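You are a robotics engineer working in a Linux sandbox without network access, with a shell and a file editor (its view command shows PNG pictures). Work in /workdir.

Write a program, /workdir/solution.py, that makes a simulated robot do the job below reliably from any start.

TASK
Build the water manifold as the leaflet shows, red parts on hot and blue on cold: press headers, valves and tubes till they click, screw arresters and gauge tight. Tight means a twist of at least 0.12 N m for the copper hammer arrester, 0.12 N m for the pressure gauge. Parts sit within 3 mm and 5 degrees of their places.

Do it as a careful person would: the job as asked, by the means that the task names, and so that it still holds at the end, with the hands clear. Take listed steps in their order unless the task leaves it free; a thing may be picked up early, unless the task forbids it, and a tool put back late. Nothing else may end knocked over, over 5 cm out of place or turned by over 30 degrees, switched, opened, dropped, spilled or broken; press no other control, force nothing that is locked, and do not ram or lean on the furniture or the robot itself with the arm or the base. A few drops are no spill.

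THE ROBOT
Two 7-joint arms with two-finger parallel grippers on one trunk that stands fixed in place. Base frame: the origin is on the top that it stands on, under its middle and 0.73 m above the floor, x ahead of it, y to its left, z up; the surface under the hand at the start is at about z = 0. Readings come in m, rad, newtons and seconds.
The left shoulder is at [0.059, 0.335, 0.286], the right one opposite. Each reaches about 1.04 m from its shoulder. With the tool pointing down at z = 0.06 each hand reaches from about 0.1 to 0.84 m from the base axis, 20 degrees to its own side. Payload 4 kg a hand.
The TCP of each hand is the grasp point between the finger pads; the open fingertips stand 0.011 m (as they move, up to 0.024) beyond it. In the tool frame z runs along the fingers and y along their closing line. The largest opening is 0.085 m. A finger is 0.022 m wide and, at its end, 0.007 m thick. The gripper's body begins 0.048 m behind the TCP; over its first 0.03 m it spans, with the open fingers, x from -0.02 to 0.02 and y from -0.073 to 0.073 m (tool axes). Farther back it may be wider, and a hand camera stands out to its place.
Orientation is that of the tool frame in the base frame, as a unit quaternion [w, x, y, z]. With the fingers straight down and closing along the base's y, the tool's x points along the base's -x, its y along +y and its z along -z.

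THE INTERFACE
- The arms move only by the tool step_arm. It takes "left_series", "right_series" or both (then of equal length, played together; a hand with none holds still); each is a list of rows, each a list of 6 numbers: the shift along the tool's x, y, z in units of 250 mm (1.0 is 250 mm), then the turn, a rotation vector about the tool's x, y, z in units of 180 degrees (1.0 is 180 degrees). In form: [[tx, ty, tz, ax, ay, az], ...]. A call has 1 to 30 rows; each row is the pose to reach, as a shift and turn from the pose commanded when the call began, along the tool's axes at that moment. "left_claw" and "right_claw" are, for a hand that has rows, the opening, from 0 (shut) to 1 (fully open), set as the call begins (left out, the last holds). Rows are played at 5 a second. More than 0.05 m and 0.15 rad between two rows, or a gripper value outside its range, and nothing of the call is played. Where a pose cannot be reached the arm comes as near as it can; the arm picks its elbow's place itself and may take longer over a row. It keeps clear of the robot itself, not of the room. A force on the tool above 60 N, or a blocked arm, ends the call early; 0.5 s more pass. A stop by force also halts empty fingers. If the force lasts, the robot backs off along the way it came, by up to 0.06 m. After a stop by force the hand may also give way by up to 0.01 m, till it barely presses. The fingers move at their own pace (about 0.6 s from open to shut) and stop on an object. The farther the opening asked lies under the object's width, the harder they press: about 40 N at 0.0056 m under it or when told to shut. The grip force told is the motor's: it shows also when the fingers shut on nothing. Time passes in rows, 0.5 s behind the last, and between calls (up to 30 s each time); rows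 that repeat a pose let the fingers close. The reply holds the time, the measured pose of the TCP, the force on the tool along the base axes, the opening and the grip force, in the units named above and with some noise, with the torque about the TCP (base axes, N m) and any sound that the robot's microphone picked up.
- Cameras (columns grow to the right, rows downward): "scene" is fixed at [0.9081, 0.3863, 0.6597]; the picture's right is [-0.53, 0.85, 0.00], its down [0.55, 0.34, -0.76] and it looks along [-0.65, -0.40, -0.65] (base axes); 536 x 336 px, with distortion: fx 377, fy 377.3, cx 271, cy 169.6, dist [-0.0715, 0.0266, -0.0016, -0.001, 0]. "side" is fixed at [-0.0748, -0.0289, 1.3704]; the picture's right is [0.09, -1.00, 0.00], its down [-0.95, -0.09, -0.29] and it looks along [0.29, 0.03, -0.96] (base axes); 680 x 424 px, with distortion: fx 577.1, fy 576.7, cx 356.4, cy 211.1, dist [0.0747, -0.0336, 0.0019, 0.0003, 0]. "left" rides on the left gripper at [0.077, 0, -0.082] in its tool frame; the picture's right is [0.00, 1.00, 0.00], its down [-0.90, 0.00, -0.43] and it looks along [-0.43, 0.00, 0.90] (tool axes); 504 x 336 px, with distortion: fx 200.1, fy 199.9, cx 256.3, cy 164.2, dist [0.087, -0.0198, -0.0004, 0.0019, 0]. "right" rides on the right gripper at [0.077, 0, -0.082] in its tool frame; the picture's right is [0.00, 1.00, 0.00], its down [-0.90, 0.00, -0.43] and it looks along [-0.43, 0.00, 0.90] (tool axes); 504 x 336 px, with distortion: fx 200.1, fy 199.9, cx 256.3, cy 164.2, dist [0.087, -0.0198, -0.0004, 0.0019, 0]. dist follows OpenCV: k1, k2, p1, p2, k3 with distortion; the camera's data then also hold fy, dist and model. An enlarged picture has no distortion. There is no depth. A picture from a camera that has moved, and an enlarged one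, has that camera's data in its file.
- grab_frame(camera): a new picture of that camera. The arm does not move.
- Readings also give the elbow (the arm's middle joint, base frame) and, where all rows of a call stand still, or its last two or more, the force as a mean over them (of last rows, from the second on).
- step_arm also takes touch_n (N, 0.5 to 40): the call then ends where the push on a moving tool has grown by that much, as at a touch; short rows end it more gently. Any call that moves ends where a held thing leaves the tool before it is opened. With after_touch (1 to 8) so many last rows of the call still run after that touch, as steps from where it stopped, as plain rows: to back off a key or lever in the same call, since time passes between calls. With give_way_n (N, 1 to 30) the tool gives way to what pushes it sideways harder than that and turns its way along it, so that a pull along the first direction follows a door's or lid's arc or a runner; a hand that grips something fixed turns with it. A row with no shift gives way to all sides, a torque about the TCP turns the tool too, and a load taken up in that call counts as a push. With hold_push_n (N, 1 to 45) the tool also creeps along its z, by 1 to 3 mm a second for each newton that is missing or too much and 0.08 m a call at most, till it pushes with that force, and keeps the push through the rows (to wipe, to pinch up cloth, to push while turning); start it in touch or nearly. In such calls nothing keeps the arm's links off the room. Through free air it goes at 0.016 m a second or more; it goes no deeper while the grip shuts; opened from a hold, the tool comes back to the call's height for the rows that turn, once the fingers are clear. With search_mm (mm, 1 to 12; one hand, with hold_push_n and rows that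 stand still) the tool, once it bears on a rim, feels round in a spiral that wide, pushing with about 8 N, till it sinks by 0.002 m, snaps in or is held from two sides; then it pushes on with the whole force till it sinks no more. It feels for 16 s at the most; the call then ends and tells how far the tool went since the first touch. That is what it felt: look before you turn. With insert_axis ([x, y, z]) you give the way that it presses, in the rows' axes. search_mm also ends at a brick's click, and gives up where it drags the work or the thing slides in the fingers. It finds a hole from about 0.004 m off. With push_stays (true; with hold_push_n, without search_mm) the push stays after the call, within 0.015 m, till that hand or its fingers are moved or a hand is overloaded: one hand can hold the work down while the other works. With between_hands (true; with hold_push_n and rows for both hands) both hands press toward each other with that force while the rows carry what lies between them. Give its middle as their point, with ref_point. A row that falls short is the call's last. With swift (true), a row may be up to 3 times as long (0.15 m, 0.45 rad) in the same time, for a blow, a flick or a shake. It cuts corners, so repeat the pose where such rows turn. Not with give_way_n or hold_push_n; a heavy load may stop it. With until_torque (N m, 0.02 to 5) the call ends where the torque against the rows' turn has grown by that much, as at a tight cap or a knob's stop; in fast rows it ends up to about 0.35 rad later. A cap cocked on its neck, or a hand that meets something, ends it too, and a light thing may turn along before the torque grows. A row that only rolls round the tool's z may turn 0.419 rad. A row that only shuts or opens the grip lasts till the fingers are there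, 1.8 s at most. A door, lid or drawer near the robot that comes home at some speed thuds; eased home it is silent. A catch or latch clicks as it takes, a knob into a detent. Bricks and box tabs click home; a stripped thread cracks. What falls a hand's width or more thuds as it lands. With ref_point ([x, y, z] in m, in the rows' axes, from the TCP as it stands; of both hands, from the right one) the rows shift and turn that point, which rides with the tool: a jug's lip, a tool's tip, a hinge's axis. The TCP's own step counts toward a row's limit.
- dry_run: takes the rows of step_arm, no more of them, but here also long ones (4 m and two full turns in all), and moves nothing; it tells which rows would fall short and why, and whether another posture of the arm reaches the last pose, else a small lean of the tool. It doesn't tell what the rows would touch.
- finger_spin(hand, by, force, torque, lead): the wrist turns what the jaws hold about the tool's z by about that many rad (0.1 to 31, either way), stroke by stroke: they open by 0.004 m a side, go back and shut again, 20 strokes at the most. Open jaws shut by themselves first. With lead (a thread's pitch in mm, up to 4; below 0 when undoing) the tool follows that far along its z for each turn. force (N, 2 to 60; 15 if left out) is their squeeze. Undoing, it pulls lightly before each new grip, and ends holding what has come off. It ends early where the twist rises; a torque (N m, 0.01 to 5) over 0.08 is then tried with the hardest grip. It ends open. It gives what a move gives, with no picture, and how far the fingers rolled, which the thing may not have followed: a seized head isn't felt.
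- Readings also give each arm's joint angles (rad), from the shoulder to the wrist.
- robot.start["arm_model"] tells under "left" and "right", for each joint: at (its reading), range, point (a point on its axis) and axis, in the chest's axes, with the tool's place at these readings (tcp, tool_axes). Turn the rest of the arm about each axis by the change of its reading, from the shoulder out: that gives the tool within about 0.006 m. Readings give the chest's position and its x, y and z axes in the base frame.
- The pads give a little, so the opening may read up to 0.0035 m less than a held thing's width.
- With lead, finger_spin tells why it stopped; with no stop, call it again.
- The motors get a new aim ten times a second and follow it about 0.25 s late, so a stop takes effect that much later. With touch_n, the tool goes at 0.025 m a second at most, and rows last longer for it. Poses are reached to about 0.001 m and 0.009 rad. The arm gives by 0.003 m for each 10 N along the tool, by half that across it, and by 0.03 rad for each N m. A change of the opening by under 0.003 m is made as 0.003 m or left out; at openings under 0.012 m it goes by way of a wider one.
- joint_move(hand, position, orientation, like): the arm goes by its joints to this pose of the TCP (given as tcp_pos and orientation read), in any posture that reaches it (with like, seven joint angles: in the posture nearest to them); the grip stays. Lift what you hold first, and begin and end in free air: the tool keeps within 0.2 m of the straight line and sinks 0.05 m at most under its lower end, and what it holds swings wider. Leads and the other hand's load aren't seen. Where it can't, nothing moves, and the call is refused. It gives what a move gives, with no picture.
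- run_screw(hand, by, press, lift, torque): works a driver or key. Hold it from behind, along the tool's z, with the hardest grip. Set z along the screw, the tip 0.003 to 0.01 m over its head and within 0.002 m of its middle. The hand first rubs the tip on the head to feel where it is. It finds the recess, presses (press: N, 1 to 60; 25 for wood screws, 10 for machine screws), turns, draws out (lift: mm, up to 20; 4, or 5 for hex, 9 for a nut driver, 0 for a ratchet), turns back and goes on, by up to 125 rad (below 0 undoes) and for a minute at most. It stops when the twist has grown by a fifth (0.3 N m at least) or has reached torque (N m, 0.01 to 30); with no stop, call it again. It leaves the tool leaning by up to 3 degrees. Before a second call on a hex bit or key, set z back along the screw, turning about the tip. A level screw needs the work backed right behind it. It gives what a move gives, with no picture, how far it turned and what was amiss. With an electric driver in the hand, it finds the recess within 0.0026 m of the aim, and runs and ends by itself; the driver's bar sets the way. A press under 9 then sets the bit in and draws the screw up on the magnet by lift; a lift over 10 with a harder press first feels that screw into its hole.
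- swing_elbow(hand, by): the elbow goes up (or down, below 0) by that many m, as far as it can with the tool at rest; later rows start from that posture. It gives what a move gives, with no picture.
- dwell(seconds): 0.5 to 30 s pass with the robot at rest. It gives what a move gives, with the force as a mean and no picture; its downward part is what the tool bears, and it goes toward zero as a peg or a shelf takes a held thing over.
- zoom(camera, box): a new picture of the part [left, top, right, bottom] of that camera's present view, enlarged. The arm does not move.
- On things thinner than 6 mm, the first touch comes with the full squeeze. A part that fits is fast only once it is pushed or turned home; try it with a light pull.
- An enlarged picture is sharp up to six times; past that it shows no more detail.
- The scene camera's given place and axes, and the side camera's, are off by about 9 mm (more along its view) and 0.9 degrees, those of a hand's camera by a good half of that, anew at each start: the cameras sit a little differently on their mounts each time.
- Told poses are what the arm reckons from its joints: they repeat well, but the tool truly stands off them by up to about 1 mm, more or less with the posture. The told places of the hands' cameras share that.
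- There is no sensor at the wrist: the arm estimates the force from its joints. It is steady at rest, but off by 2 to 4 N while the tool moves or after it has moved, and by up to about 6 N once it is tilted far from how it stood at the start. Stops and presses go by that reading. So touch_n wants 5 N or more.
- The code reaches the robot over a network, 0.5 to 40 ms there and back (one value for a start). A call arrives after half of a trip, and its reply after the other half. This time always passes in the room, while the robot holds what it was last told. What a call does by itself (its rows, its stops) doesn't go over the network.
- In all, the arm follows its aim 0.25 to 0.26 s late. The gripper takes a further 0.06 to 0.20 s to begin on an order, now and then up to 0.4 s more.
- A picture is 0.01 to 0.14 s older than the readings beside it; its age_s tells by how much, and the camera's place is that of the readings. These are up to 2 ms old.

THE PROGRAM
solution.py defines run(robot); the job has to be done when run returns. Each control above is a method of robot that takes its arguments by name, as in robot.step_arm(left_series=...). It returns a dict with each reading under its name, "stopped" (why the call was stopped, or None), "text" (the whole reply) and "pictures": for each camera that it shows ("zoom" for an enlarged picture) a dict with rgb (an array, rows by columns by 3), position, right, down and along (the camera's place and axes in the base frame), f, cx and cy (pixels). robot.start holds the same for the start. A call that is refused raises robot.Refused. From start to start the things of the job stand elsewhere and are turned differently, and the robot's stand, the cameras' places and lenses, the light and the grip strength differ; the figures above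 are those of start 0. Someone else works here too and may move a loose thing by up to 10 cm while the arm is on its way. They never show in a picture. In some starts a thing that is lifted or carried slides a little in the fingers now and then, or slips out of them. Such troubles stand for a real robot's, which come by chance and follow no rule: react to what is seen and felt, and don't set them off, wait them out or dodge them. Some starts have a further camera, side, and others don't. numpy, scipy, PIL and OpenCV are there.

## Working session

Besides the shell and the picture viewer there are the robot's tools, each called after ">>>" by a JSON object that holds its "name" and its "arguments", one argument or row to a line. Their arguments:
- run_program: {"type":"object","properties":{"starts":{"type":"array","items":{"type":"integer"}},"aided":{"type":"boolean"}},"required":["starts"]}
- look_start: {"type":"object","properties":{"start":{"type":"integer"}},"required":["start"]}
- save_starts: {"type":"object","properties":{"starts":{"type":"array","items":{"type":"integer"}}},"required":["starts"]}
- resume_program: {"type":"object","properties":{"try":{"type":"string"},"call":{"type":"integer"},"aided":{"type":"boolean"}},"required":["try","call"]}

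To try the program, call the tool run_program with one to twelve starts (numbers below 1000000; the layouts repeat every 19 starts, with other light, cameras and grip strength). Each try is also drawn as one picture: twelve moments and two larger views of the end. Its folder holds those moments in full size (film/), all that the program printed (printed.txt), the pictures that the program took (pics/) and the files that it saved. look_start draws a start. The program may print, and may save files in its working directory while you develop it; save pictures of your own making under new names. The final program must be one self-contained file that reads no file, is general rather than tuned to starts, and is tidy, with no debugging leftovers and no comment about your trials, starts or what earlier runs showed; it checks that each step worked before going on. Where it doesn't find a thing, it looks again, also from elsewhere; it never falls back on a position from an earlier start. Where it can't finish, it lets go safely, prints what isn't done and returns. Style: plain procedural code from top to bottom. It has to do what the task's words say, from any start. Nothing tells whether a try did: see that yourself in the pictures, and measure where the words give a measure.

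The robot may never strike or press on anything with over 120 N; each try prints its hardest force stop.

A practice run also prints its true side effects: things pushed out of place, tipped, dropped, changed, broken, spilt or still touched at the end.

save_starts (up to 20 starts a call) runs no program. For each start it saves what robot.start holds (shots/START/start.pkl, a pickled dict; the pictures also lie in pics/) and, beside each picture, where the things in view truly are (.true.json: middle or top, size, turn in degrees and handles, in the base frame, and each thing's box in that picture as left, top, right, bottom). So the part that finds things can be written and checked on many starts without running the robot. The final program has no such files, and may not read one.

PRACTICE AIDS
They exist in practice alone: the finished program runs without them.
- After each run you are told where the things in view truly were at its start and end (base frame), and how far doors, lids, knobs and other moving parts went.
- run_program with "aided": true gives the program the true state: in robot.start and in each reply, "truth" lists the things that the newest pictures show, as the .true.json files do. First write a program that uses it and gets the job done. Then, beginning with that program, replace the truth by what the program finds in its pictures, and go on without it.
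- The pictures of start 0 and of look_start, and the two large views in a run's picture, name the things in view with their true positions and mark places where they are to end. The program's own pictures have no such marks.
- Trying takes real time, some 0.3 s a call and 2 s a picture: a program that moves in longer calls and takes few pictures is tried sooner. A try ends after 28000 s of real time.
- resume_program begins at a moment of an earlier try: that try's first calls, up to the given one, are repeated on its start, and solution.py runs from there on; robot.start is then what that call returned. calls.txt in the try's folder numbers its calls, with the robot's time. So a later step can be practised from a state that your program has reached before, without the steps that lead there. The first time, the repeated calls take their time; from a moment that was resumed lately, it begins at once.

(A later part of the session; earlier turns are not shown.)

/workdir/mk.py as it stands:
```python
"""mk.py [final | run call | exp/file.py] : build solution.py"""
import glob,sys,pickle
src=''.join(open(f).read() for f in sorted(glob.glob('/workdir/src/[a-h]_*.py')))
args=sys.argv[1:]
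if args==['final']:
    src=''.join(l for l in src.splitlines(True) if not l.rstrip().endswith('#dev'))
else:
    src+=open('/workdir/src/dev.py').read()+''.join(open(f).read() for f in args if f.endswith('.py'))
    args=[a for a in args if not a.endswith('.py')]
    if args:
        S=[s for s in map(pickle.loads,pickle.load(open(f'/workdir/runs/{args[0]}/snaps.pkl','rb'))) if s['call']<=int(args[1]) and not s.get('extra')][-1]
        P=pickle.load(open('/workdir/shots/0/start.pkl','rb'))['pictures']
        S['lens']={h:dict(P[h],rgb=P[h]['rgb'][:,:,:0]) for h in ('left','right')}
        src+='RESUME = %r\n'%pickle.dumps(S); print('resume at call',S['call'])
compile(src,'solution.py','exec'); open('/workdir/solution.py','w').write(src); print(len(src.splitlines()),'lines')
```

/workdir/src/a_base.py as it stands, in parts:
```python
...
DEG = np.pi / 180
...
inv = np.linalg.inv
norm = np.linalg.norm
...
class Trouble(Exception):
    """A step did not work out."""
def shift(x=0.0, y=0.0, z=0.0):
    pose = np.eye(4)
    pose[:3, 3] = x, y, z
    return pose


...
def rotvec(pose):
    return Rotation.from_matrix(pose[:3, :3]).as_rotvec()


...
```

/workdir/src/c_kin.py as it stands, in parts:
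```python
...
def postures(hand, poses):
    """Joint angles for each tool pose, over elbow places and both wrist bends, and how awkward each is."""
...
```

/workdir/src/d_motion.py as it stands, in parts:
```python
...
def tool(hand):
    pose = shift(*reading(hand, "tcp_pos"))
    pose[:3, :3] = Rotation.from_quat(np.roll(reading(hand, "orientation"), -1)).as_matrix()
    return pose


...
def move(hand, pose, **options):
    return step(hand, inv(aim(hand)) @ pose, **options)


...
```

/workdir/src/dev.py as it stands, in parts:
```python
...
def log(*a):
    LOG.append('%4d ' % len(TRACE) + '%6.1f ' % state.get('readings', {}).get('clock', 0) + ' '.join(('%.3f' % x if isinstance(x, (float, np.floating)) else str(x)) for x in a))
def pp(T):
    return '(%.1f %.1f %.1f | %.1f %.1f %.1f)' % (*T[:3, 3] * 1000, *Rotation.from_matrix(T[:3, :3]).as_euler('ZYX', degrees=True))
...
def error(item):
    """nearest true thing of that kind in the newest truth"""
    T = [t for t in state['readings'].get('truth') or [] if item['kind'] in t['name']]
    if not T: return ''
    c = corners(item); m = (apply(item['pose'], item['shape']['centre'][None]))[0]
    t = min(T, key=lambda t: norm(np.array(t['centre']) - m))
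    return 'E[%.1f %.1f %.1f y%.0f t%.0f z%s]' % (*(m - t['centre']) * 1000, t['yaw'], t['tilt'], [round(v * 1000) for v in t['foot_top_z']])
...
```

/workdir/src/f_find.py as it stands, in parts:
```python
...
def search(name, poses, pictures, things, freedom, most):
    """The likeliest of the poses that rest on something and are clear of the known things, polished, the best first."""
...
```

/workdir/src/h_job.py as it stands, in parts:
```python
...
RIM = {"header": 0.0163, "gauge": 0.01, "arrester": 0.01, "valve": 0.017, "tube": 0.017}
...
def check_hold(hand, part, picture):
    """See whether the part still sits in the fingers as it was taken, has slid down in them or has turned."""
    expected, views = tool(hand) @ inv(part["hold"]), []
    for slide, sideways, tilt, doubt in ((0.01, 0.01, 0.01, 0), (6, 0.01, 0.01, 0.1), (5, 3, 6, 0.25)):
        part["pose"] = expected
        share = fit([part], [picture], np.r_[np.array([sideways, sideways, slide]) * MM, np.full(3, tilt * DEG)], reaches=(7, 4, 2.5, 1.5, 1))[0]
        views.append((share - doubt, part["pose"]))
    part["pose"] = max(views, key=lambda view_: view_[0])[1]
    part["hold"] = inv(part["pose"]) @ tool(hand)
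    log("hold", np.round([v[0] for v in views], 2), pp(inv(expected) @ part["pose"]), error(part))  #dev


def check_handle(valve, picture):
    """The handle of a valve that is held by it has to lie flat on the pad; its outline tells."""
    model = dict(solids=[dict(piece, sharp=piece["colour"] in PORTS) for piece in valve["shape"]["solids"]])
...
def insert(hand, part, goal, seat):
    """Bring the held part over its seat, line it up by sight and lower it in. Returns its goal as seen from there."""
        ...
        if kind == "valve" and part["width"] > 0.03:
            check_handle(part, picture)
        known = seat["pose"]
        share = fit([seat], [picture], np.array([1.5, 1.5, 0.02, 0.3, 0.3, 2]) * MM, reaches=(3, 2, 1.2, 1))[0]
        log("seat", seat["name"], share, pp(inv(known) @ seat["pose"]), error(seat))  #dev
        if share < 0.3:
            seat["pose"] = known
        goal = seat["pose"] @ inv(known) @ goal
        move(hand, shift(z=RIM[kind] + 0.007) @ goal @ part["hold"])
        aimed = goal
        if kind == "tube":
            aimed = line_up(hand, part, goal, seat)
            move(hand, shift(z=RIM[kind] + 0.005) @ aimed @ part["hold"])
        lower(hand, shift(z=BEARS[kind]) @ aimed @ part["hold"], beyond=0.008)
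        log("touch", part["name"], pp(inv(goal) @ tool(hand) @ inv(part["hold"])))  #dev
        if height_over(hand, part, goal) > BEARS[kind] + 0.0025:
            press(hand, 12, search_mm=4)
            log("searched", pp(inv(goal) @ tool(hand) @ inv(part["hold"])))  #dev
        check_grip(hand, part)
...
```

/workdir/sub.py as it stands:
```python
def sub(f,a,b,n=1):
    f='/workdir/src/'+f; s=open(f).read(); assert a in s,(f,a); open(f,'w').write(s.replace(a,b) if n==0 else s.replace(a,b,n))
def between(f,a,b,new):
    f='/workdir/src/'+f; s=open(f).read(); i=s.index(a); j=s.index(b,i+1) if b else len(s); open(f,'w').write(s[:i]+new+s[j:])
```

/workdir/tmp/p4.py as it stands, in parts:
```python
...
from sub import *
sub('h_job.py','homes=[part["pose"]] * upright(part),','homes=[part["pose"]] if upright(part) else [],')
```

```bash
cd /workdir; cat > tmp/holds.py <<'E'
import glob,re,numpy as np
rows=[]
for f in sorted(glob.glob('/workdir/runs/02[0-8]_*/log.txt')):
    L=open(f).read().split('\n'); name=''
    for i,l in enumerate(L):
        m=re.search(r' move (.*?) (place|table)',l)
        if m: name=m.group(1)
        m=re.search(r'(\d+) +[\d.]+ hold \[(.*?)\] \((.*?)\) (E\[(\S+) (\S+) (\S+) y(\S+) t(\S+))?',l)
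        if m:
            v=np.array(m.group(2).split(),float); 
            if len(v)!=3: continue
            e=np.array([m.group(k) for k in (5,6,7)],float) if m.group(4) else np.zeros(3)
            nxt=' ; '.join(re.sub(r'^ *\d+ +[\d.]+ ','',x)[:60] for x in L[i+1:i+7] if re.search('touch|searched|TROUBLE|fastened',x))
            rows.append((f.split('/')[-2],m.group(1),name,v,m.group(3),e,m.group(9),nxt))
print(len(rows))
for k in ('header','gauge','arrester','valve','tube'):
    s=np.array([r[3][0] for r in rows if k in r[2]]); print(k,len(s),np.percentile(s,[0,2,5,10,50]).round(2))
for r in rows:
    if r[3].argmax()>0 or r[3][0]<0.55 or np.abs(r[5]).max()>2: print(*r)
E
python tmp/holds.py | cut -c1-330; sed -n '/^def twist/,/^def likeness/p' src/e_vision.py | head -120
```

```text
662
header 78 [0.48 0.65 0.7  0.72 0.84]
gauge 39 [0.21 0.23 0.24 0.43 0.79]
arrester 79 [0.29 0.61 0.71 0.75 0.84]
valve 244 [0.37 0.48 0.64 0.69 0.77]
tube 222 [0.59 0.67 0.7  0.75 0.85]
022_start12 374 red valve [0.41 0.47 0.54] -0.9 -1.6 0.0 | -0.4 0.8 1.7 [ 0.4  0.  -0.9] 178 touch red valve (-0.3 0.2 -0.5 | 0.1 -0.0 -0.1)
022_start12 845 blue tube [0.77 0.67 0.27] -0.0 -0.0 0.0 | 0.0 0.0 0.0 [-0.2 53.8 38.8] 0 touch blue tube (0.7 0.2 1.2 | 0.1 -0.1 0.1) ; fastened blue tube True E[-0.5 54.0 -0.0 y-59 t0 z[94, 184]]
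022_start13 665 blue tube [0.79 0.71 0.44] 0.0 -0.0 -0.0 | -0.0 0.0 -0.0 [-0.8 55.7 38.6] 0 touch blue tube (0.9 1.1 1.2 | -0.1 0.1 0.1) ; fastened blue tube True E[-0.7 -0.4 0.0 y-60 t0 z[94, 184]]
022_start2 100 gauge [0.37 0.7  0.55] 0.0 -0.0 1.4 | 0.0 -0.0 -0.0 [ 0.6 -0.5  1.8] 0 touch gauge (-0.6 -0.2 7.5 | -0.0 0.0 -0.0) ; fastened gauge True E[0.7 0.1 -0.0 y-109 t0 z[52, 100]]
022_start2 190 blue valve [0.68 0.69 0.56] 0.0 0.0 1.1 | 0.0 0.0 -0.0 [ 0.9 -0.8  0.9] 1 touch blue valve (0.2 -0.2 2.1 | 0.1 -0.1 0.3) ; fastened blue valve True E[0.4 -0.9 -0.0 y-90 t0 z[52, 112]]
022_start2 417 blue tube [0.87 0.74 0.53] 0.0 0.0 0.0 | -0.0 -0.0 0.0 [ 0.3 54.6 38.7] 0 touch blue tube (-0.3 -0.4 1.2 | -0.1 -0.0 0.1) ; fastened blue tube True E[0.1 54.9 0.0 y-30 t0 z[94, 184]]
022_start2 461 red tube [0.75 0.79 0.66] 0.0 0.0 1.2 | -0.0 0.0 -0.0 [0.7 0.  1. ] 0 touch red tube (0.3 0.7 2.6 | 0.1 -0.1 0.1) ; fastened red tube True E[0.5 0.5 -0.0 y-91 t0 z[94, 184]]
022_start6 56 blue header [0.7  0.74 0.53] 0.0 -0.0 1.3 | 0.0 0.0 -0.0 [ 0.4 -0.3  1.1] 0 touch blue header (-0.1 -0.4 2.5 | 0.1 0.0 -0.2) ; fastened blue header True E[0.5 -0.1 -0.5 y-90 t0 z[18, 69]]
022_start6 94 gauge [0.24 0.83 0.56] -0.0 -0.0 2.7 | 0.0 -0.0 0.0 [ 1.7 -0.7  2.3] 0 touch gauge (0.3 -0.7 13.3 | -0.2 0.1 -0.2) ; searched (1.3 -0.9 8.3 | -0.2 0.1 -0.5)
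022_start6 466 blue tube [0.87 0.8  0.6 ] 0.0 -0.0 0.0 | 0.0 -0.0 0.0 [-0.1 54.4 38.3] 0 touch blue tube (0.4 0.1 1.2 | 0.1 -0.2 -0.0) ; fastened blue tube True E[0.1 53.9 0.0 y0 t0 z[94, 184]]
022_start9 651 blue tube [0.89 0.79 0.3 ] 0.0 -0.0 -0.0 | -0.0 -0.0 -0.0 [-1.6 55.2 39.2] 0 touch blue tube (0.0 0.1 1.7 | 0.0 0.1 -0.1) ; fastened blue tube True E[-0.8 54.3 0.0 y-90 t0 z[94, 184]]
023_start1 476 blue tube [0.92 0.82 0.65] 0.0 0.0 0.0 | 0.0 -0.0 0.0 [-0.8 55.1 38.8] 0 touch blue tube (0.5 0.3 1.4 | -0.1 0.1 0.1) ; fastened blue tube True E[-0.6 55.1 0.0 y-30 t0 z[94, 184]]
023_start1 497 blue tube [0.75 0.8  0.65] -0.0 -0.0 0.4 | -0.0 0.0 0.0 [-0.3  0.6 -0.6] 0 touch blue tube (0.3 0.2 1.3 | 0.2 0.1 -0.1) ; fastened blue tube True E[-0.1 -0.0 0.0 y-90 t0 z[94, 184]]
023_start10 117 gauge [0.21 0.66 0.57] 0.0 0.0 2.7 | 0.0 -0.0 0.0 [-1.3  0.7  2.7] 2 touch gauge (0.2 -0.1 12.5 | -0.3 0.0 0.2) ; searched (-2.2 -0.0 7.9 | -1.3 0.8 0.1)
023_start10 545 blue tube [0.85 0.75 0.64] 0.0 -0.0 0.0 | 0.0 -0.0 -0.0 [-0.3 54.9 38.8] 0 touch blue tube (-0.3 -0.4 0.9 | -0.0 0.1 0.0) ; fastened blue tube True E[-0.5 55.5 -0.0 y-60 t0 z[94, 184]]
023_start11 491 blue tube [0.84 0.79 0.65] -0.0 0.0 0.0 | 0.0 -0.0 0.0 [-0.6 54.1 38.4] 0 touch blue tube (-0.2 0.5 1.3 | -0.2 -0.1 -0.1) ; fastened blue tube True E[-0.2 54.3 0.0 y-120 t0 z[94, 184]]
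023_start14 550 blue tube [0.85 0.75 0.64] 0.0 -0.0 0.0 | 0.0 -0.0 -0.0 [ 27.6 315.  126.6] 0 touch blue tube (-0.4 0.8 1.2 | -0.0 0.1 0.2) ; fastened blue tube True E[27.4 314.2 88.0 y-90 t0 z[6, 96]]
023_start16 101 gauge [0.45 0.75 0.59] -0.0 -0.0 1.6 | -0.0 0.0 -0.0 [1.9 0.6 1.7] 1 touch gauge (-0.1 1.3 7.4 | 0.0 -0.1 -0.1) ; fastened gauge True E[0.7 0.3 -0.0 y-2 t0 z[52, 100]]
023_start16 135 arrester [0.71 0.75 0.5 ] 0.0 -0.0 -1.1 | -0.0 -0.0 0.0 [ 0.9  0.2 -1.4] 0 touch arrester (0.2 0.3 4.7 | 0.1 0.2 0.0) ; fastened arrester True E[0.6 0.1 -0.3 y31 t0 z[52, 152]]
023_start16 247 blue valve [0.49 0.64 0.65] -1.0 1.6 -0.0 | -0.0 0.7 -1.3 [ 1.1 -1.  -1. ] 1 touch blue valve (-0.2 -0.1 0.3 | -0.2 0.0 -0.0) ; fastened blue valve True E[0.2 -1.0 -0.0 y-90 t0 z[52, 112]]
023_start16 283 blue valve [0.7  0.72 0.65] -0.0 -0.0 -1.3 | -0.0 -0.0 0.0 [-0.1 -0.4 -1.8] 0 touch blue valve (0.4 -0.0 -0.1 | -0.3 0.0 0.0) ; fastened blue valve True E[-0.2 -1.0 0.0 y-89 t0 z[52, 112]]
023_start16 387 red valve [0.51 0.64 0.64] 0.0 -0.0 -4.0 | -0.0 0.0 -0.0 [-0.4  1.4 -4.8] 2 touch red valve (-0.1 0.6 12.5 | -0.1 0.0 0.2) ; searched (0.5 -1.6 -3.0 | -0.1 0.2 0.2) ; fastened red valve True E[-0.1 -0.1 -0.0 y-90 t0 z[52, 112]]
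023_start16 468 blue tube [0.78 0.75 0.54] -0.0 0.0 0.0 | 0.0 0.0 0.0 [ 0.3 54.5 38.4] 0 touch blue tube (-0.2 0.5 1.6 | -0.0 0.1 -0.1) ; fastened blue tube True E[-0.7 54.6 -0.0 y-89 t0 z[94, 184]]
023_start17 484 blue tube [0.89 0.8  0.65] 0.0 0.0 0.0 | 0.0 -0.0 -0.0 [ 28.3 314.9 126.8] 0 touch blue tube (-0.2 0.4 1.7 | 0.1 0.2 -0.0) ; fastened blue tube True E[27.7 -314.5 88.0 y-90 t0 z[6, 96]]
023_start18 480 blue tube [0.85 0.79 0.6 ] -0.0 -0.0 0.0 | 0.0 -0.0 -0.0 [ 0.3 54.5 38.6] 0 touch blue tube (0.1 0.4 1.8 | -0.1 -0.2 0.1) ; fastened blue tube True E[0.2 55.0 -0.0 y-60 t0 z[94, 184]]
023_start3 493 blue tube [0.8  0.7  0.62] 0.0 -0.0 -0.0 | 0.0 -0.0 -0.0 [-0.6 55.2 39.1] 0 touch blue tube (0.0 -0.1 1.8 | 0.1 -0.1 0.1) ; fastened blue tube True E[-0.3 55.4 0.0 y-89 t0 z[94, 184]]
023_start5 159 gauge [0.5  0.73 0.64] -0.0 -0.0 1.3 | -0.0 -0.0 -0.0 [ 0.  -0.3  1.7] 0 touch gauge (-0.0 -0.1 6.8 | -0.1 0.2 -0.2) ; fastened gauge True E[-0.2 -0.6 -0.0 y-105 t0 z[52, 100]]
023_start5 192 arrester [0.29 0.75 0.6 ] 0.0 -0.0 -3.5 | -0.0 0.0 -0.0 [ 0.6  0.6 -0. ] 0 touch arrester (0.1 -0.7 5.8 | 0.1 0.0 -0.0) ; fastened arrester True E[0.1 0.7 -0.3 y-177 t0 z[52, 152]]
023_start5 285 blue valve [0.5  0.71 0.66] 0.0 -0.0 2.4 | 0.0 0.0 0.0 [-0.4  1.2 -0.6] 1 touch blue valve (0.6 -0.0 1.0 | 0.2 -0.1 -0.1) ; fastened blue valve True E[-0.0 1.2 -0.0 y-90 t0 z[52, 112]]
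023_start5 404 red valve [0.41 0.42 0.52] -0.7 -4.1 2.6 | -0.7 0.9 -0.1 [-0.2  0.4 -0.6] 1 touch red valve (-0.0 0.0 1.1 | -0.0 0.1 0.1) ; fastened red valve True E[-0.6 1.1 -0.0 y-89 t0 z[52, 112]]
023_start5 509 blue tube [0.87 0.79 0.65] 0.0 0.0 -0.0 | 0.0 -0.0 0.0 [  28.2 -313.8  127.5] 0 touch blue tube (-0.1 -0.3 1.4 | 0.2 0.1 -0.2) ; fastened blue tube True E[27.2 -314.5 88.0 y-90 t0 z[6, 96]]
023_start7 483 blue tube [0.86 0.79 0.62] -0.0 -0.0 0.0 | -0.0 0.0 0.0 [-0.  53.9 38.9] 0 touch blue tube (-0.8 0.5 1.2 | -0.1 0.0 0.1) ; fastened blue tube True E[0.2 54.0 0.0 y-120 t0 z[94, 184]]
023_start8 94 gauge [0.59 0.82 0.68] -0.0 -0.0 1.1 | -0.0 0.0 0.0 [-1.   0.1  0.6] 0 touch gauge (-0.5 0.1 6.9 | 0.2 0.2 -0.0) ; fastened gauge True E[-0.8 0.6 0.0 y-167 t0 z[52, 100]]
023_start8 444 blue tube [0.84 0.74 0.61] 0.0 0.0 -0.0 | -0.0 -0.0 0.0 [  28.4 -313.2  126.8] 0 touch blue tube (0.0 -0.6 1.5 | -0.1 0.1 0.2) ; fastened blue tube True E[27.5 314.7 88.0 y-90 t0 z[6, 96]]
023_start8 535 red tube [0.77 0.8  0.2 ] -0.0 -0.0 0.6 | -0.0 0.0 -0.0 [ 0.6 -0.   0.4] 1 touch red tube (0.4 0.2 1.9 | 0.2 -0.1 0.1) ; fastened red tube True E[0.1 0.0 -0.0 y-180 t0 z[94, 184]]
025_start5003 564 blue tube [0.84 0.82 0.67] -0.0 0.0 0.0 | 0.0 -0.0 0.0 [-0.2 55.  39.9] 0 touch blue tube (0.5 -0.9 1.1 | 0.2 -0.2 -0.0) ; fastened blue tube True E[-0.1 55.3 -0.0 y-34 t0 z[94, 184]]
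025_start5010 104 red header [0.72 0.8  0.63] -0.0 0.0 -3.7 | 0.0 0.0 -0.0 [0.2 0.1 1.2] 0 touch red header (0.3 0.7 2.4 | -0.0 0.0 0.2) ; fastened red header True E[-0.1 -0.3 -0.5 y-90 t0 z[18, 69]]
025_start5010 122 gauge [0.59 0.84 0.68] 0.0 -0.0 1.4 | 0.0 0.0 0.0 [ 0.3 -1.   1.2] 0 touch gauge (-0.1 -0.7 7.2 | -0.0 -0.1 -0.2) ; fastened gauge True E[-0.2 0.0 -0.0 y44 t0 z[52, 100]]
025_start5010 249 blue valve [0.39 0.43 0.33] -0.0 0.0 9.4 | 0.0 -0.0 -0.0 [-0.3 -5.   5.2] 2 touch blue valve (0.5 0.1 22.4 | -0.0 -0.0 0.3) ; searched (0.2 4.6 7.0 | -0.0 1.2 0.6)
025_start5010 257 blue valve [0.48 0.37 0.54] -0.7 -4.0 -5.2 | -0.7 0.8 1.5 [0.2 0.6 0.1] 2 touch blue valve (0.3 1.0 1.4 | -0.1 0.2 -0.0) ; fastened blue valve True E[0.2 1.4 -0.0 y-89 t0 z[52, 112]]
025_start5010 554 blue tube [0.85 0.78 0.65] -0.0 -0.0 0.0 | -0.0 -0.0 0.0 [-0.1 55.  38.5] 0 touch blue tube (0.6 0.9 1.6 | -0.1 -0.1 0.0) ; fastened blue tube True E[0.3 54.3 -0.0 y-50 t0 z[94, 184]]
025_start5010 617 blue tube [0.74 0.79 0.61] 0.0 0.0 0.7 | 0.0 -0.0 0.0 [-0.4  0.2 -0.3] 1 touch blue tube (0.0 -0.5 1.3 | 0.1 -0.2 0.1) ; fastened blue tube True E[-0.4 0.4 -0.0 y-67 t0 z[94, 184]]
025_start5011 104 gauge [0.24 0.74 0.66] -0.0 -0.0 -6.3 | 0.0 -0.0 0.0 [-1.1  0.9  0.7] 0 touch gauge (0.5 0.2 6.1 | 0.1 -0.1 0.1) ; fastened gauge True E[-1.3 0.4 0.0 y73 t0 z[52, 100]]
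025_start5011 512 blue tube [0.8  0.74 0.6 ] 0.0 -0.0 0.0 | -0.0 -0.0 0.0 [-0.4 54.  38.8] 0 touch blue tube (-0.6 0.4 1.4 | 0.1 -0.0 -0.2) ; fastened blue tube True E[0.2 53.8 -0.0 y-120 t0 z[94, 184]]
025_start5011 597 red tube [0.7  0.72 0.62] 0.0 -0.0 0.8 | -0.0 0.0 0.0 [0.1 0.2 0.3] 0 touch red tube (0.6 -0.7 2.4 | 0.0 0.0 -0.1) ; fastened red tube True E[0.0 -0.4 -0.0 y-120 t0 z[94, 184]]
025_start5013 167 arrester [0.49 0.68 0.42] -0.0 -0.0 -2.7 | 0.0 0.0 0.0 [-0.2  0.3 -1.1] 1 touch arrester (0.2 0.2 5.3 | -0.0 -0.2 0.2) ; fastened arrester True E[-0.2 0.0 -0.3 y31 t0 z[52, 152]]
025_start5013 625 blue tube [0.81 0.81 0.65] -0.0 -0.0 0.3 | 0.0 0.0 -0.0 [-0.7 55.2 39.6] 0 touch blue tube (0.0 -0.1 1.6 | 0.1 -0.0 -0.1) ; fastened blue tube True E[0.0 55.1 -0.0 y-90 t0 z[94, 184]]
025_start5014 55 blue header [0.48 0.74 0.59] -0.0 0.0 -6.1 | 0.0 -0.0 -0.0 [ 0.3 -0.5  0.3] 0 touch blue header (0.5 -0.3 1.9 | 0.1 0.0 -0.2) ; fastened blue header True E[-0.4 0.0 -0.5 y-90 t0 z[18, 69]]
025_start5014 92 gauge [0.69 0.81 0.69] -0.0 -0.0 1.0 | 0.0 -0.0 -0.0 [0.1 0.7 0.9] 0 touch gauge (-0.5 -0.2 6.6 | -0.3 0.1 -0.1) ; fastened gauge True E[0.8 0.7 -0.0 y55 t0 z[52, 100]]
025_start5014 357 blue valve [0.48 0.65 0.58] -0.0 -0.0 3.5 | 0.0 -0.0 0.0 [ 0.  -2.3  2.4] 1 touch blue valve (0.4 1.1 4.2 | -0.1 -0.2 -0.0) ; searched (0.3 1.4 4.3 | 1.6 0.7 -3.6)
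025_start5014 365 blue valve [0.76 0.64 0.61] -0.0 -0.0 0.0 | 0.0 -0.0 -0.0 [-0.5 -1.6  2.7] 2 touch blue valve (0.3 -0.2 19.5 | -0.0 0.1 -0.1) ; searched (1.0 2.2 4.2 | 0.1 0.5 -0.3)
025_start5014 373 blue valve [0.75 0.64 0.6 ] -0.0 -0.0 0.0 | 0.0 0.0 0.0 [-0.7 -1.5  2.6] 2 touch blue valve (0.3 0.1 19.5 | 0.1 -0.1 -0.1) ; searched (0.6 1.9 3.8 | 0.1 -0.7 -1.1) ; TROUBLE the blue valve would not go onto its seat
025_start5014 559 blue tube [0.77 0.78 0.65] 0.0 -0.0 0.1 | 0.0 -0.0 0.0 [ 0.2  0.5 -0.3] 0 touch blue tube (-0.0 -0.1 1.5 | 0.1 -0.1 -0.2) ; fastened blue tube True E[0.3 0.7 -0.0 y-90 t0 z[94, 184]]
025_start5014 638 blue tube [0.89 0.74 0.54] -0.0 0.0 -0.0 | -0.0 0.0 0.0 [-1.4 54.1 38.7] 0 touch blue tube (0.1 0.1 1.4 | 0.1 0.0 0.0) ; fastened blue tube True E[-0.8 55.4 -0.0 y-31 t0 z[94, 184]]
025_start5016 125 gauge [0.66 0.73 0.68] -0.0 -0.0 0.8 | 0.0 0.0 0.0 [0.  0.3 0.3] 1 touch gauge (0.1 0.1 6.6 | 0.1 0.2 0.0) ; fastened gauge True E[-0.6 0.5 -0.0 y-92 t0 z[52, 100]]
025_start5016 454 blue tube [0.84 0.78 0.64] -0.0 0.0 0.0 | 0.0 0.0 0.0 [ 27.7 314.9 126.5] 0 touch blue tube (-0.0 -0.4 0.8 | -0.2 0.1 0.0) ; fastened blue tube True E[28.0 313.7 88.0 y-90 t0 z[6, 96]]
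025_start5018 100 gauge [0.49 0.82 0.57] -0.0 -0.0 1.5 | 0.0 0.0 0.0 [-0.3  0.   1.7] 0 touch gauge (-0.6 -0.3 7.4 | -0.1 0.2 0.1) ; fastened gauge True E[0.0 0.5 -0.0 y-135 t0 z[52, 100]]
025_start5018 438 blue tube [0.87 0.66 0.62] 0.0 -0.0 -0.0 | -0.0 -0.0 -0.0 [-0.1 54.5 38.8] 0 touch blue tube (-0.1 0.1 1.4 | -0.0 0.1 0.0) ; fastened blue tube True E[0.3 55.7 -0.0 y-60 t0 z[94, 184]]
025_start5018 480 red tube [0.79 0.8  0.65] -0.0 0.0 0.4 | -0.0 0.0 -0.0 [0.1 0.2 0.2] 0 touch red tube (0.7 0.0 1.9 | 0.0 -0.0 0.3)
025_start5019 104 gauge [0.71 0.78 0.57] -0.0 -0.0 0.9 | -0.0 0.0 0.0 [-0.1 -0.6  0.8] 0 touch gauge (0.6 -0.1 6.3 | 0.1 0.1 -0.1) ; fastened gauge True E[-0.8 -1.0 -0.0 y-59 t0 z[52, 100]]
025_start5019 490 blue tube [0.59 0.71 0.64] -0.0 -0.0 0.2 | 0.0 0.0 0.0 [-0.  57.3 38.3] 0 touch blue tube (0.7 -0.0 0.6 | 0.0 -0.2 -0.1) ; fastened blue tube True E[-0.3 56.7 -0.0 y-90 t0 z[94, 184]]
025_start5019 508 blue tube [0.66 0.71 0.55] -0.0 -0.0 0.2 | -0.0 0.0 -0.0 [-1.2  1.4  0.1] 0 touch blue tube (0.7 0.1 1.7 | -0.1 -0.1 -0.2) ; fastened blue tube True E[-0.5 1.8 0.0 y-60 t0 z[94, 184]]
025_start5022 97 gauge [0.5  0.81 0.59] -0.0 0.0 1.5 | -0.0 0.0 -0.0 [1.  0.4 1.2] 0 touch gauge (0.2 -0.6 7.0 | 0.1 0.1 0.1) ; fastened gauge True E[0.5 0.5 -0.0 y-165 t0 z[52, 100]]
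025_start5022 474 blue tube [0.8  0.75 0.6 ] 0.0 -0.0 0.0 | -0.0 -0.0 -0.0 [-0.6 54.8 39.1] 0 touch blue tube (1.0 0.9 1.1 | -0.2 0.1 -0.2) ; fastened blue tube True E[-0.5 54.6 0.0 y-59 t0 z[94, 184]]
025_start5022 537 red tube [0.71 0.72 0.62] -0.0 -0.0 0.1 | -0.0 0.0 -0.0 [0.1 0.2 0.1] 0 touch red tube (0.2 0.8 1.6 | 0.0 0.0 -0.1) ; fastened red tube True E[0.1 1.0 0.0 y-120 t0 z[94, 184]]
026_start5015 462 blue tube [0.89 0.79 0.64] -0.0 0.0 -0.0 | 0.0 0.0 -0.0 [-1.3 54.3 38.7] 0 touch blue tube (0.6 0.0 1.7 | 0.1 -0.0 -0.1) ; fastened blue tube True E[-1.4 55.2 -0.0 y30 t0 z[94, 184]]
026_start5017 114 gauge [0.54 0.75 0.54] -0.0 0.0 1.1 | -0.0 0.0 -0.0 [-0.   0.1  1.2] 0 touch gauge (-0.0 0.0 6.8 | -0.3 0.0 0.1) ; fastened gauge True E[-0.3 -0.4 0.0 y-42 t0 z[52, 100]]
026_start5017 540 blue tube [0.78 0.76 0.58] -0.0 0.0 0.0 | -0.0 0.0 -0.0 [-0.5 56.1 38.3] 0 touch blue tube (-0.2 -0.3 0.9 | 0.0 0.1 -0.1) ; fastened blue tube True E[0.3 55.4 -0.0 y-121 t0 z[94, 184]]
026_start5017 605 red tube [0.69 0.73 0.66] 0.0 -0.0 0.3 | -0.0 0.0 -0.0 [-0.6  0.1  0.5] 0 touch red tube (0.0 0.5 1.9 | 0.2 -0.0 -0.2) ; fastened red tube True E[-0.1 -0.3 -0.0 y179 t0 z[94, 184]]
026_start5017 626 red tube [0.69 0.7  0.65] -0.0 0.0 0.3 | 0.0 0.0 -0.0 [-0.   0.7  0.4] 0 touch red tube (-0.3 0.5 1.7 | 0.1 0.0 0.2) ; fastened red tube True E[0.2 1.0 -0.0 y-121 t0 z[94, 184]]
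026_start5023 96 gauge [0.51 0.83 0.53] 0.0 -0.0 1.5 | -0.0 0.0 0.0 [ 0.3 -0.3  1.4] 0 touch gauge (0.4 -0.2 6.9 | 0.1 -0.2 -0.0) ; fastened gauge True E[0.1 -0.3 -0.0 y-114 t0 z[52, 100]]
026_start5023 427 blue tube [0.89 0.79 0.56] 0.0 0.0 -0.0 | -0.0 -0.0 -0.0 [ 27.8 313.8 126.8] 0 touch blue tube (-0.2 0.0 1.4 | 0.0 0.1 -0.1) ; fastened blue tube True E[27.8 314.7 88.0 y-90 t0 z[6, 96]]
026_start5024 100 gauge [0.61 0.83 0.68] -0.0 0.0 1.1 | -0.0 0.0 0.0 [-1.1  0.   1.3] 0 touch gauge (0.1 -0.4 6.6 | -0.0 0.2 0.0) ; fastened gauge True E[-0.7 0.1 0.0 y-171 t0 z[52, 100]]
026_start5024 495 blue tube [0.8  0.78 0.64] 0.0 0.0 0.0 | 0.0 -0.0 0.0 [ 0.3 54.  38.4] 0 touch blue tube (-0.8 0.1 1.7 | -0.1 0.0 0.0) ; fastened blue tube True E[0.2 55.3 -0.0 y-120 t0 z[94, 184]]
026_start5025 491 blue tube [0.78 0.71 0.55] 0.0 0.0 -0.0 | 0.0 0.0 0.0 [ 27.4 314.1 127.1] 0 touch blue tube (-0.6 -0.5 1.2 | -0.0 -0.0 0.0) ; fastened blue tube True E[27.5 314.7 88.0 y-90 t0 z[6, 96]]
026_start5028 402 red valve [0.69 0.78 0.54] -0.0 0.0 -1.4 | 0.0 0.0 0.0 [-0.7 -0.3 -1.4] 0 touch red valve (0.0 -0.3 -0.1 | 0.1 0.0 -0.0) ; fastened red valve True E[-0.4 0.3 -0.0 y-90 t0 z[52, 112]]
026_start5028 485 blue tube [0.78 0.8  0.65] -0.0 -0.0 -0.5 | -0.0 -0.0 0.0 [-0.7 54.7 38.9] 0 touch blue tube (0.1 -0.0 1.0 | -0.1 -0.1 0.1)
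026_start5029 492 red valve [0.45 0.37 0.29] -0.0 0.0 -0.0 | -0.0 -0.0 0.0 [-0.1 -3.8 -2.9] 2 TROUBLE the red valve sits turned in the fingers
026_start5029 552 blue tube [0.84 0.72 0.62] -0.0 -0.0 -0.0 | -0.0 0.0 -0.0 [-0.2 54.7 39.4] 0 touch blue tube (0.3 0.5 1.3 | -0.3 -0.2 0.0) ; fastened blue tube True E[0.3 55.6 -0.0 y-89 t0 z[94, 184]]
026_start5034 457 blue tube [0.82 0.78 0.28] -0.0 0.0 -0.0 | 0.0 -0.0 -0.0 [ 28.  314.9 127.1] 0 touch blue tube (0.6 -0.9 1.5 | -0.3 0.1 0.1) ; fastened blue tube True E[27.8 314.6 88.0 y-90 t0 z[6, 96]]
026_start5050 490 red valve [0.51 0.51 0.61] -0.8 2.7 1.3 | 0.1 0.9 1.0 [-0.5 -0.6 -0.1] 1 touch red valve (-0.4 -0.0 0.9 | 0.2 0.3 0.1)
026_start5050 606 blue tube [0.87 0.77 0.62] 0.0 -0.0 -0.0 | 0.0 -0.0 -0.0 [ 28.8 314.3 126.7] 0 touch blue tube (0.1 0.6 1.6 | -0.1 0.1 -0.0) ; fastened blue tube True E[29.1 -314.5 88.0 y-90 t0 z[6, 96]]
026_start5053 107 gauge [0.54 0.82 0.68] -0.0 0.0 1.4 | -0.0 -0.0 -0.0 [-0.3  0.2  1.3] 0 touch gauge (-0.1 0.5 6.9 | -0.0 0.2 0.2) ; fastened gauge True E[-0.1 -0.6 0.0 y-132 t0 z[52, 100]]
026_start5053 466 blue tube [0.89 0.79 0.61] 0.0 0.0 -0.0 | -0.0 -0.0 0.0 [-0.  54.7 39. ] 0 touch blue tube (-0.7 -0.1 1.6 | -0.0 -0.1 -0.2) ; fastened blue tube True E[0.6 55.0 -0.0 y-60 t0 z[94, 184]]
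027_start5031 493 blue valve [0.54 0.62 0.45] 0.0 -0.0 1.2 | -0.0 0.0 -0.0 [0.1 1.1 1.9] 1 touch blue valve (0.2 -0.7 3.1 | -0.1 -0.1 -0.1) ; fastened blue valve True E[-0.1 -0.4 -0.0 y-90 t0 z[52, 112]
027_start5031 671 blue tube [0.67 0.81 0.66] -0.0 -0.0 1.3 | 0.0 0.0 0.0 [-0.  55.1 39.8] 0 touch blue tube (-0.1 -0.7 2.0 | 0.1 -0.0 -0.2) ; fastened blue tube True E[-0.3 54.2 -0.0 y0 t0 z[94, 184]]
027_start5031 713 red tube [0.8  0.82 0.67] 0.0 -0.0 0.3 | 0.0 -0.0 -0.0 [-0.4  0.7 -0.5] 0 touch red tube (0.1 -0.0 0.5 | -0.1 -0.0 -0.0) ; fastened red tube True E[0.1 1.0 0.0 y-150 t0 z[94, 184]]
028_start5012 448 red valve [0.37 0.23 0.45] 0.2 -2.2 1.8 | 5.0 0.6 -7.2 [-0.5  3.2 -1.1] 1 touch red valve (0.1 2.1 22.5 | 2.2 0.7 -3.9) ; searched (-17.8 5.5 5.4 | 2.3 7.1 -1.6) ; TROUBLE no clear way for the right arm
028_start5012 594 blue tube [0.87 0.79 0.2 ] 0.0 0.0 0.0 | -0.0 -0.0 0.0 [-0.6 55.  38.7] 0 touch blue tube (-0.3 0.8 1.4 | 0.0 -0.2 0.0) ; fastened blue tube True E[-0.4 53.8 -0.0 y-60 t0 z[94, 184]]
def twist(frame, values):
    return frame @ shift(*values[:3]) @ turn(values[3:]) @ inv(frame)


ON_TABLE = np.array([5 * MM, 5 * MM, 0.02 * MM, 0.02 * DEG, 0.02 * DEG, 10 * DEG])
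ANYHOW = np.array([4 * MM] * 3 + [8 * DEG] * 3)
MOUNT_DOUBT = np.array([4 * MM] * 3 + [1 * DEG] * 3)


def fit(items, pictures, freedom=ON_TABLE, axes=np.eye(4), reaches=(4, 2.5, 1.5, 1, 1), calibrate=False):
    """Move things till their outlines lie on the edges in the pictures; with calibrate, the cameras on their mounts too.
    The freedom tells how far they may be off along and about the axes. Returns the share of each outline that was found."""
    frames = [shift(*middle(item) - axes[:3, 3]) @ axes for item in items]
    starts, mounts = [item["pose"] for item in items], dict(state["mount"])
    doubt = np.concatenate([freedom] * len(items) + [MOUNT_DOUBT * (1 if calibrate else 1e-4)] * 2)
    values = np.zeros(len(doubt))
    for reach in np.array(reaches) * MM:
        rows, errors, weights, found = [np.zeros((0, len(values)))], [[]], [[]], [[] for _ in items]
        pairs = [(picture, k, item) for picture in pictures for k, item in enumerate(items)]
        for picture, k, item in pairs + [(picture, None, picture["fingers"]) for picture in pictures if calibrate]:
            points, normals, offsets = outline_edges(picture, item, reach if k is not None else min(reach, 0.004))
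            eye = camera(picture)
            pixel = norm(points - eye[:3, 3], axis=1) / picture["f"]
            row, m = np.zeros((len(points), len(values))), len(items) + HANDS.index(picture["hand"])
            moved = [(m, eye, -1)]
            if k is not None:
                moved.append((k, frames[k], 1))
                found[k] += list(np.abs(offsets) < 0.0005 + pixel)
            for column, frame, sign in moved:
                lever = np.cross(points - frame[:3, 3], normals)
                row[:, 6 * column:6 * column + 6] = sign * np.c_[normals @ frame[:3, :3], lever @ frame[:3, :3]]
            good = np.isfinite(offsets)
            rows.append(row[good])
            errors.append(offsets[good])
            weights.append(min(1, 30 / max(len(points), 1)) / (0.0002 + 0.4 * pixel[good]) ** 2)
        rows, errors, weights = np.concatenate(rows), np.concatenate(errors), np.concatenate(weights)
        change = np.zeros(len(values))
        for scale in (1, 0.6, 0.4, 0.3):
            robust = weights / (1 + ((errors - rows @ change) / (scale * reach + 0.0001)) ** 2) ** 2
            change = np.linalg.solve(rows.T @ (rows * robust[:, None]) + np.diag(doubt ** -2), rows.T @ (robust * errors) - values / doubt ** 2)
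        values += change
        for k, item in enumerate(items):
            item["pose"] = twist(frames[k], values[6 * k:6 * k + 6]) @ starts[k]
        for hand, correction in zip(HANDS, values[-12:].reshape(2, 6)):
            state["mount"][hand] = mounts[hand] @ twist(np.eye(4), correction) if calibrate else mounts[hand]
    return [np.sum(hits) / (len(hits) + 5) for hits in found]
```

```bash
cd /workdir; grep -c "out of reach" runs/02[3-8]*/trace.txt | grep -v ":0"; cat > tmp/e.py <<'E'
import sys; sys.path.insert(0,'/workdir')
from sub import *
sub('h_job.py','''    part["hold"] = inv(part["pose"]) @ tool(hand)
    log("hold", np.round([v[0] for v in views], 2), pp(inv(expected) @ part["pose"]), error(part))  #dev
''','''    log("hold", np.round([v[0] for v in views], 2), pp(inv(expected) @ part["pose"]), error(part))  #dev
    if norm(rotvec(inv(expected) @ part["pose"])) > 3 * DEG:
        raise Trouble(f"the {part['name']} sits askew in the fingers")
    part["hold"] = inv(part["pose"]) @ tool(hand)
''')
sub('h_job.py','''        move(hand, shift(z=RIM[kind] + 0.007) @ goal @ part["hold"])
        aimed = goal
''','''        over, aimed = shift(z=RIM[kind] + 0.007) @ goal @ part["hold"], goal
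        if not np.isfinite(postures(hand, over)[1]).any():
            raise Trouble(f"the {hand} hand does not reach the place of the {part['name']}")
        move(hand, over)
''')
E
python tmp/e.py; python mk.py; (timeout 3000 python t15.py 0.12 15:7 18:7 12:7 13:7 0:7 1:7 2:7 5:7 6:7 7:7 8:7 9:7 10:7 11:7 14:7 16:7 17:7 15:8 18:8 15:9 18:9 3:9 4:9 12:9 13:9 > tmp/mc2.txt 2>&1 &); python -c "print([(s,s%19) for s in (5069,5072,5066,5067,5026,5027,5030,5032,5033,5035,5088,5091)])"
```

```text
runs/028_start5012/trace.txt:3
1908 lines
[(5069, 15), (5072, 18), (5066, 12), (5067, 13), (5026, 10), (5027, 11), (5030, 14), (5032, 16), (5033, 17), (5035, 0), (5088, 15), (5091, 18)]
```

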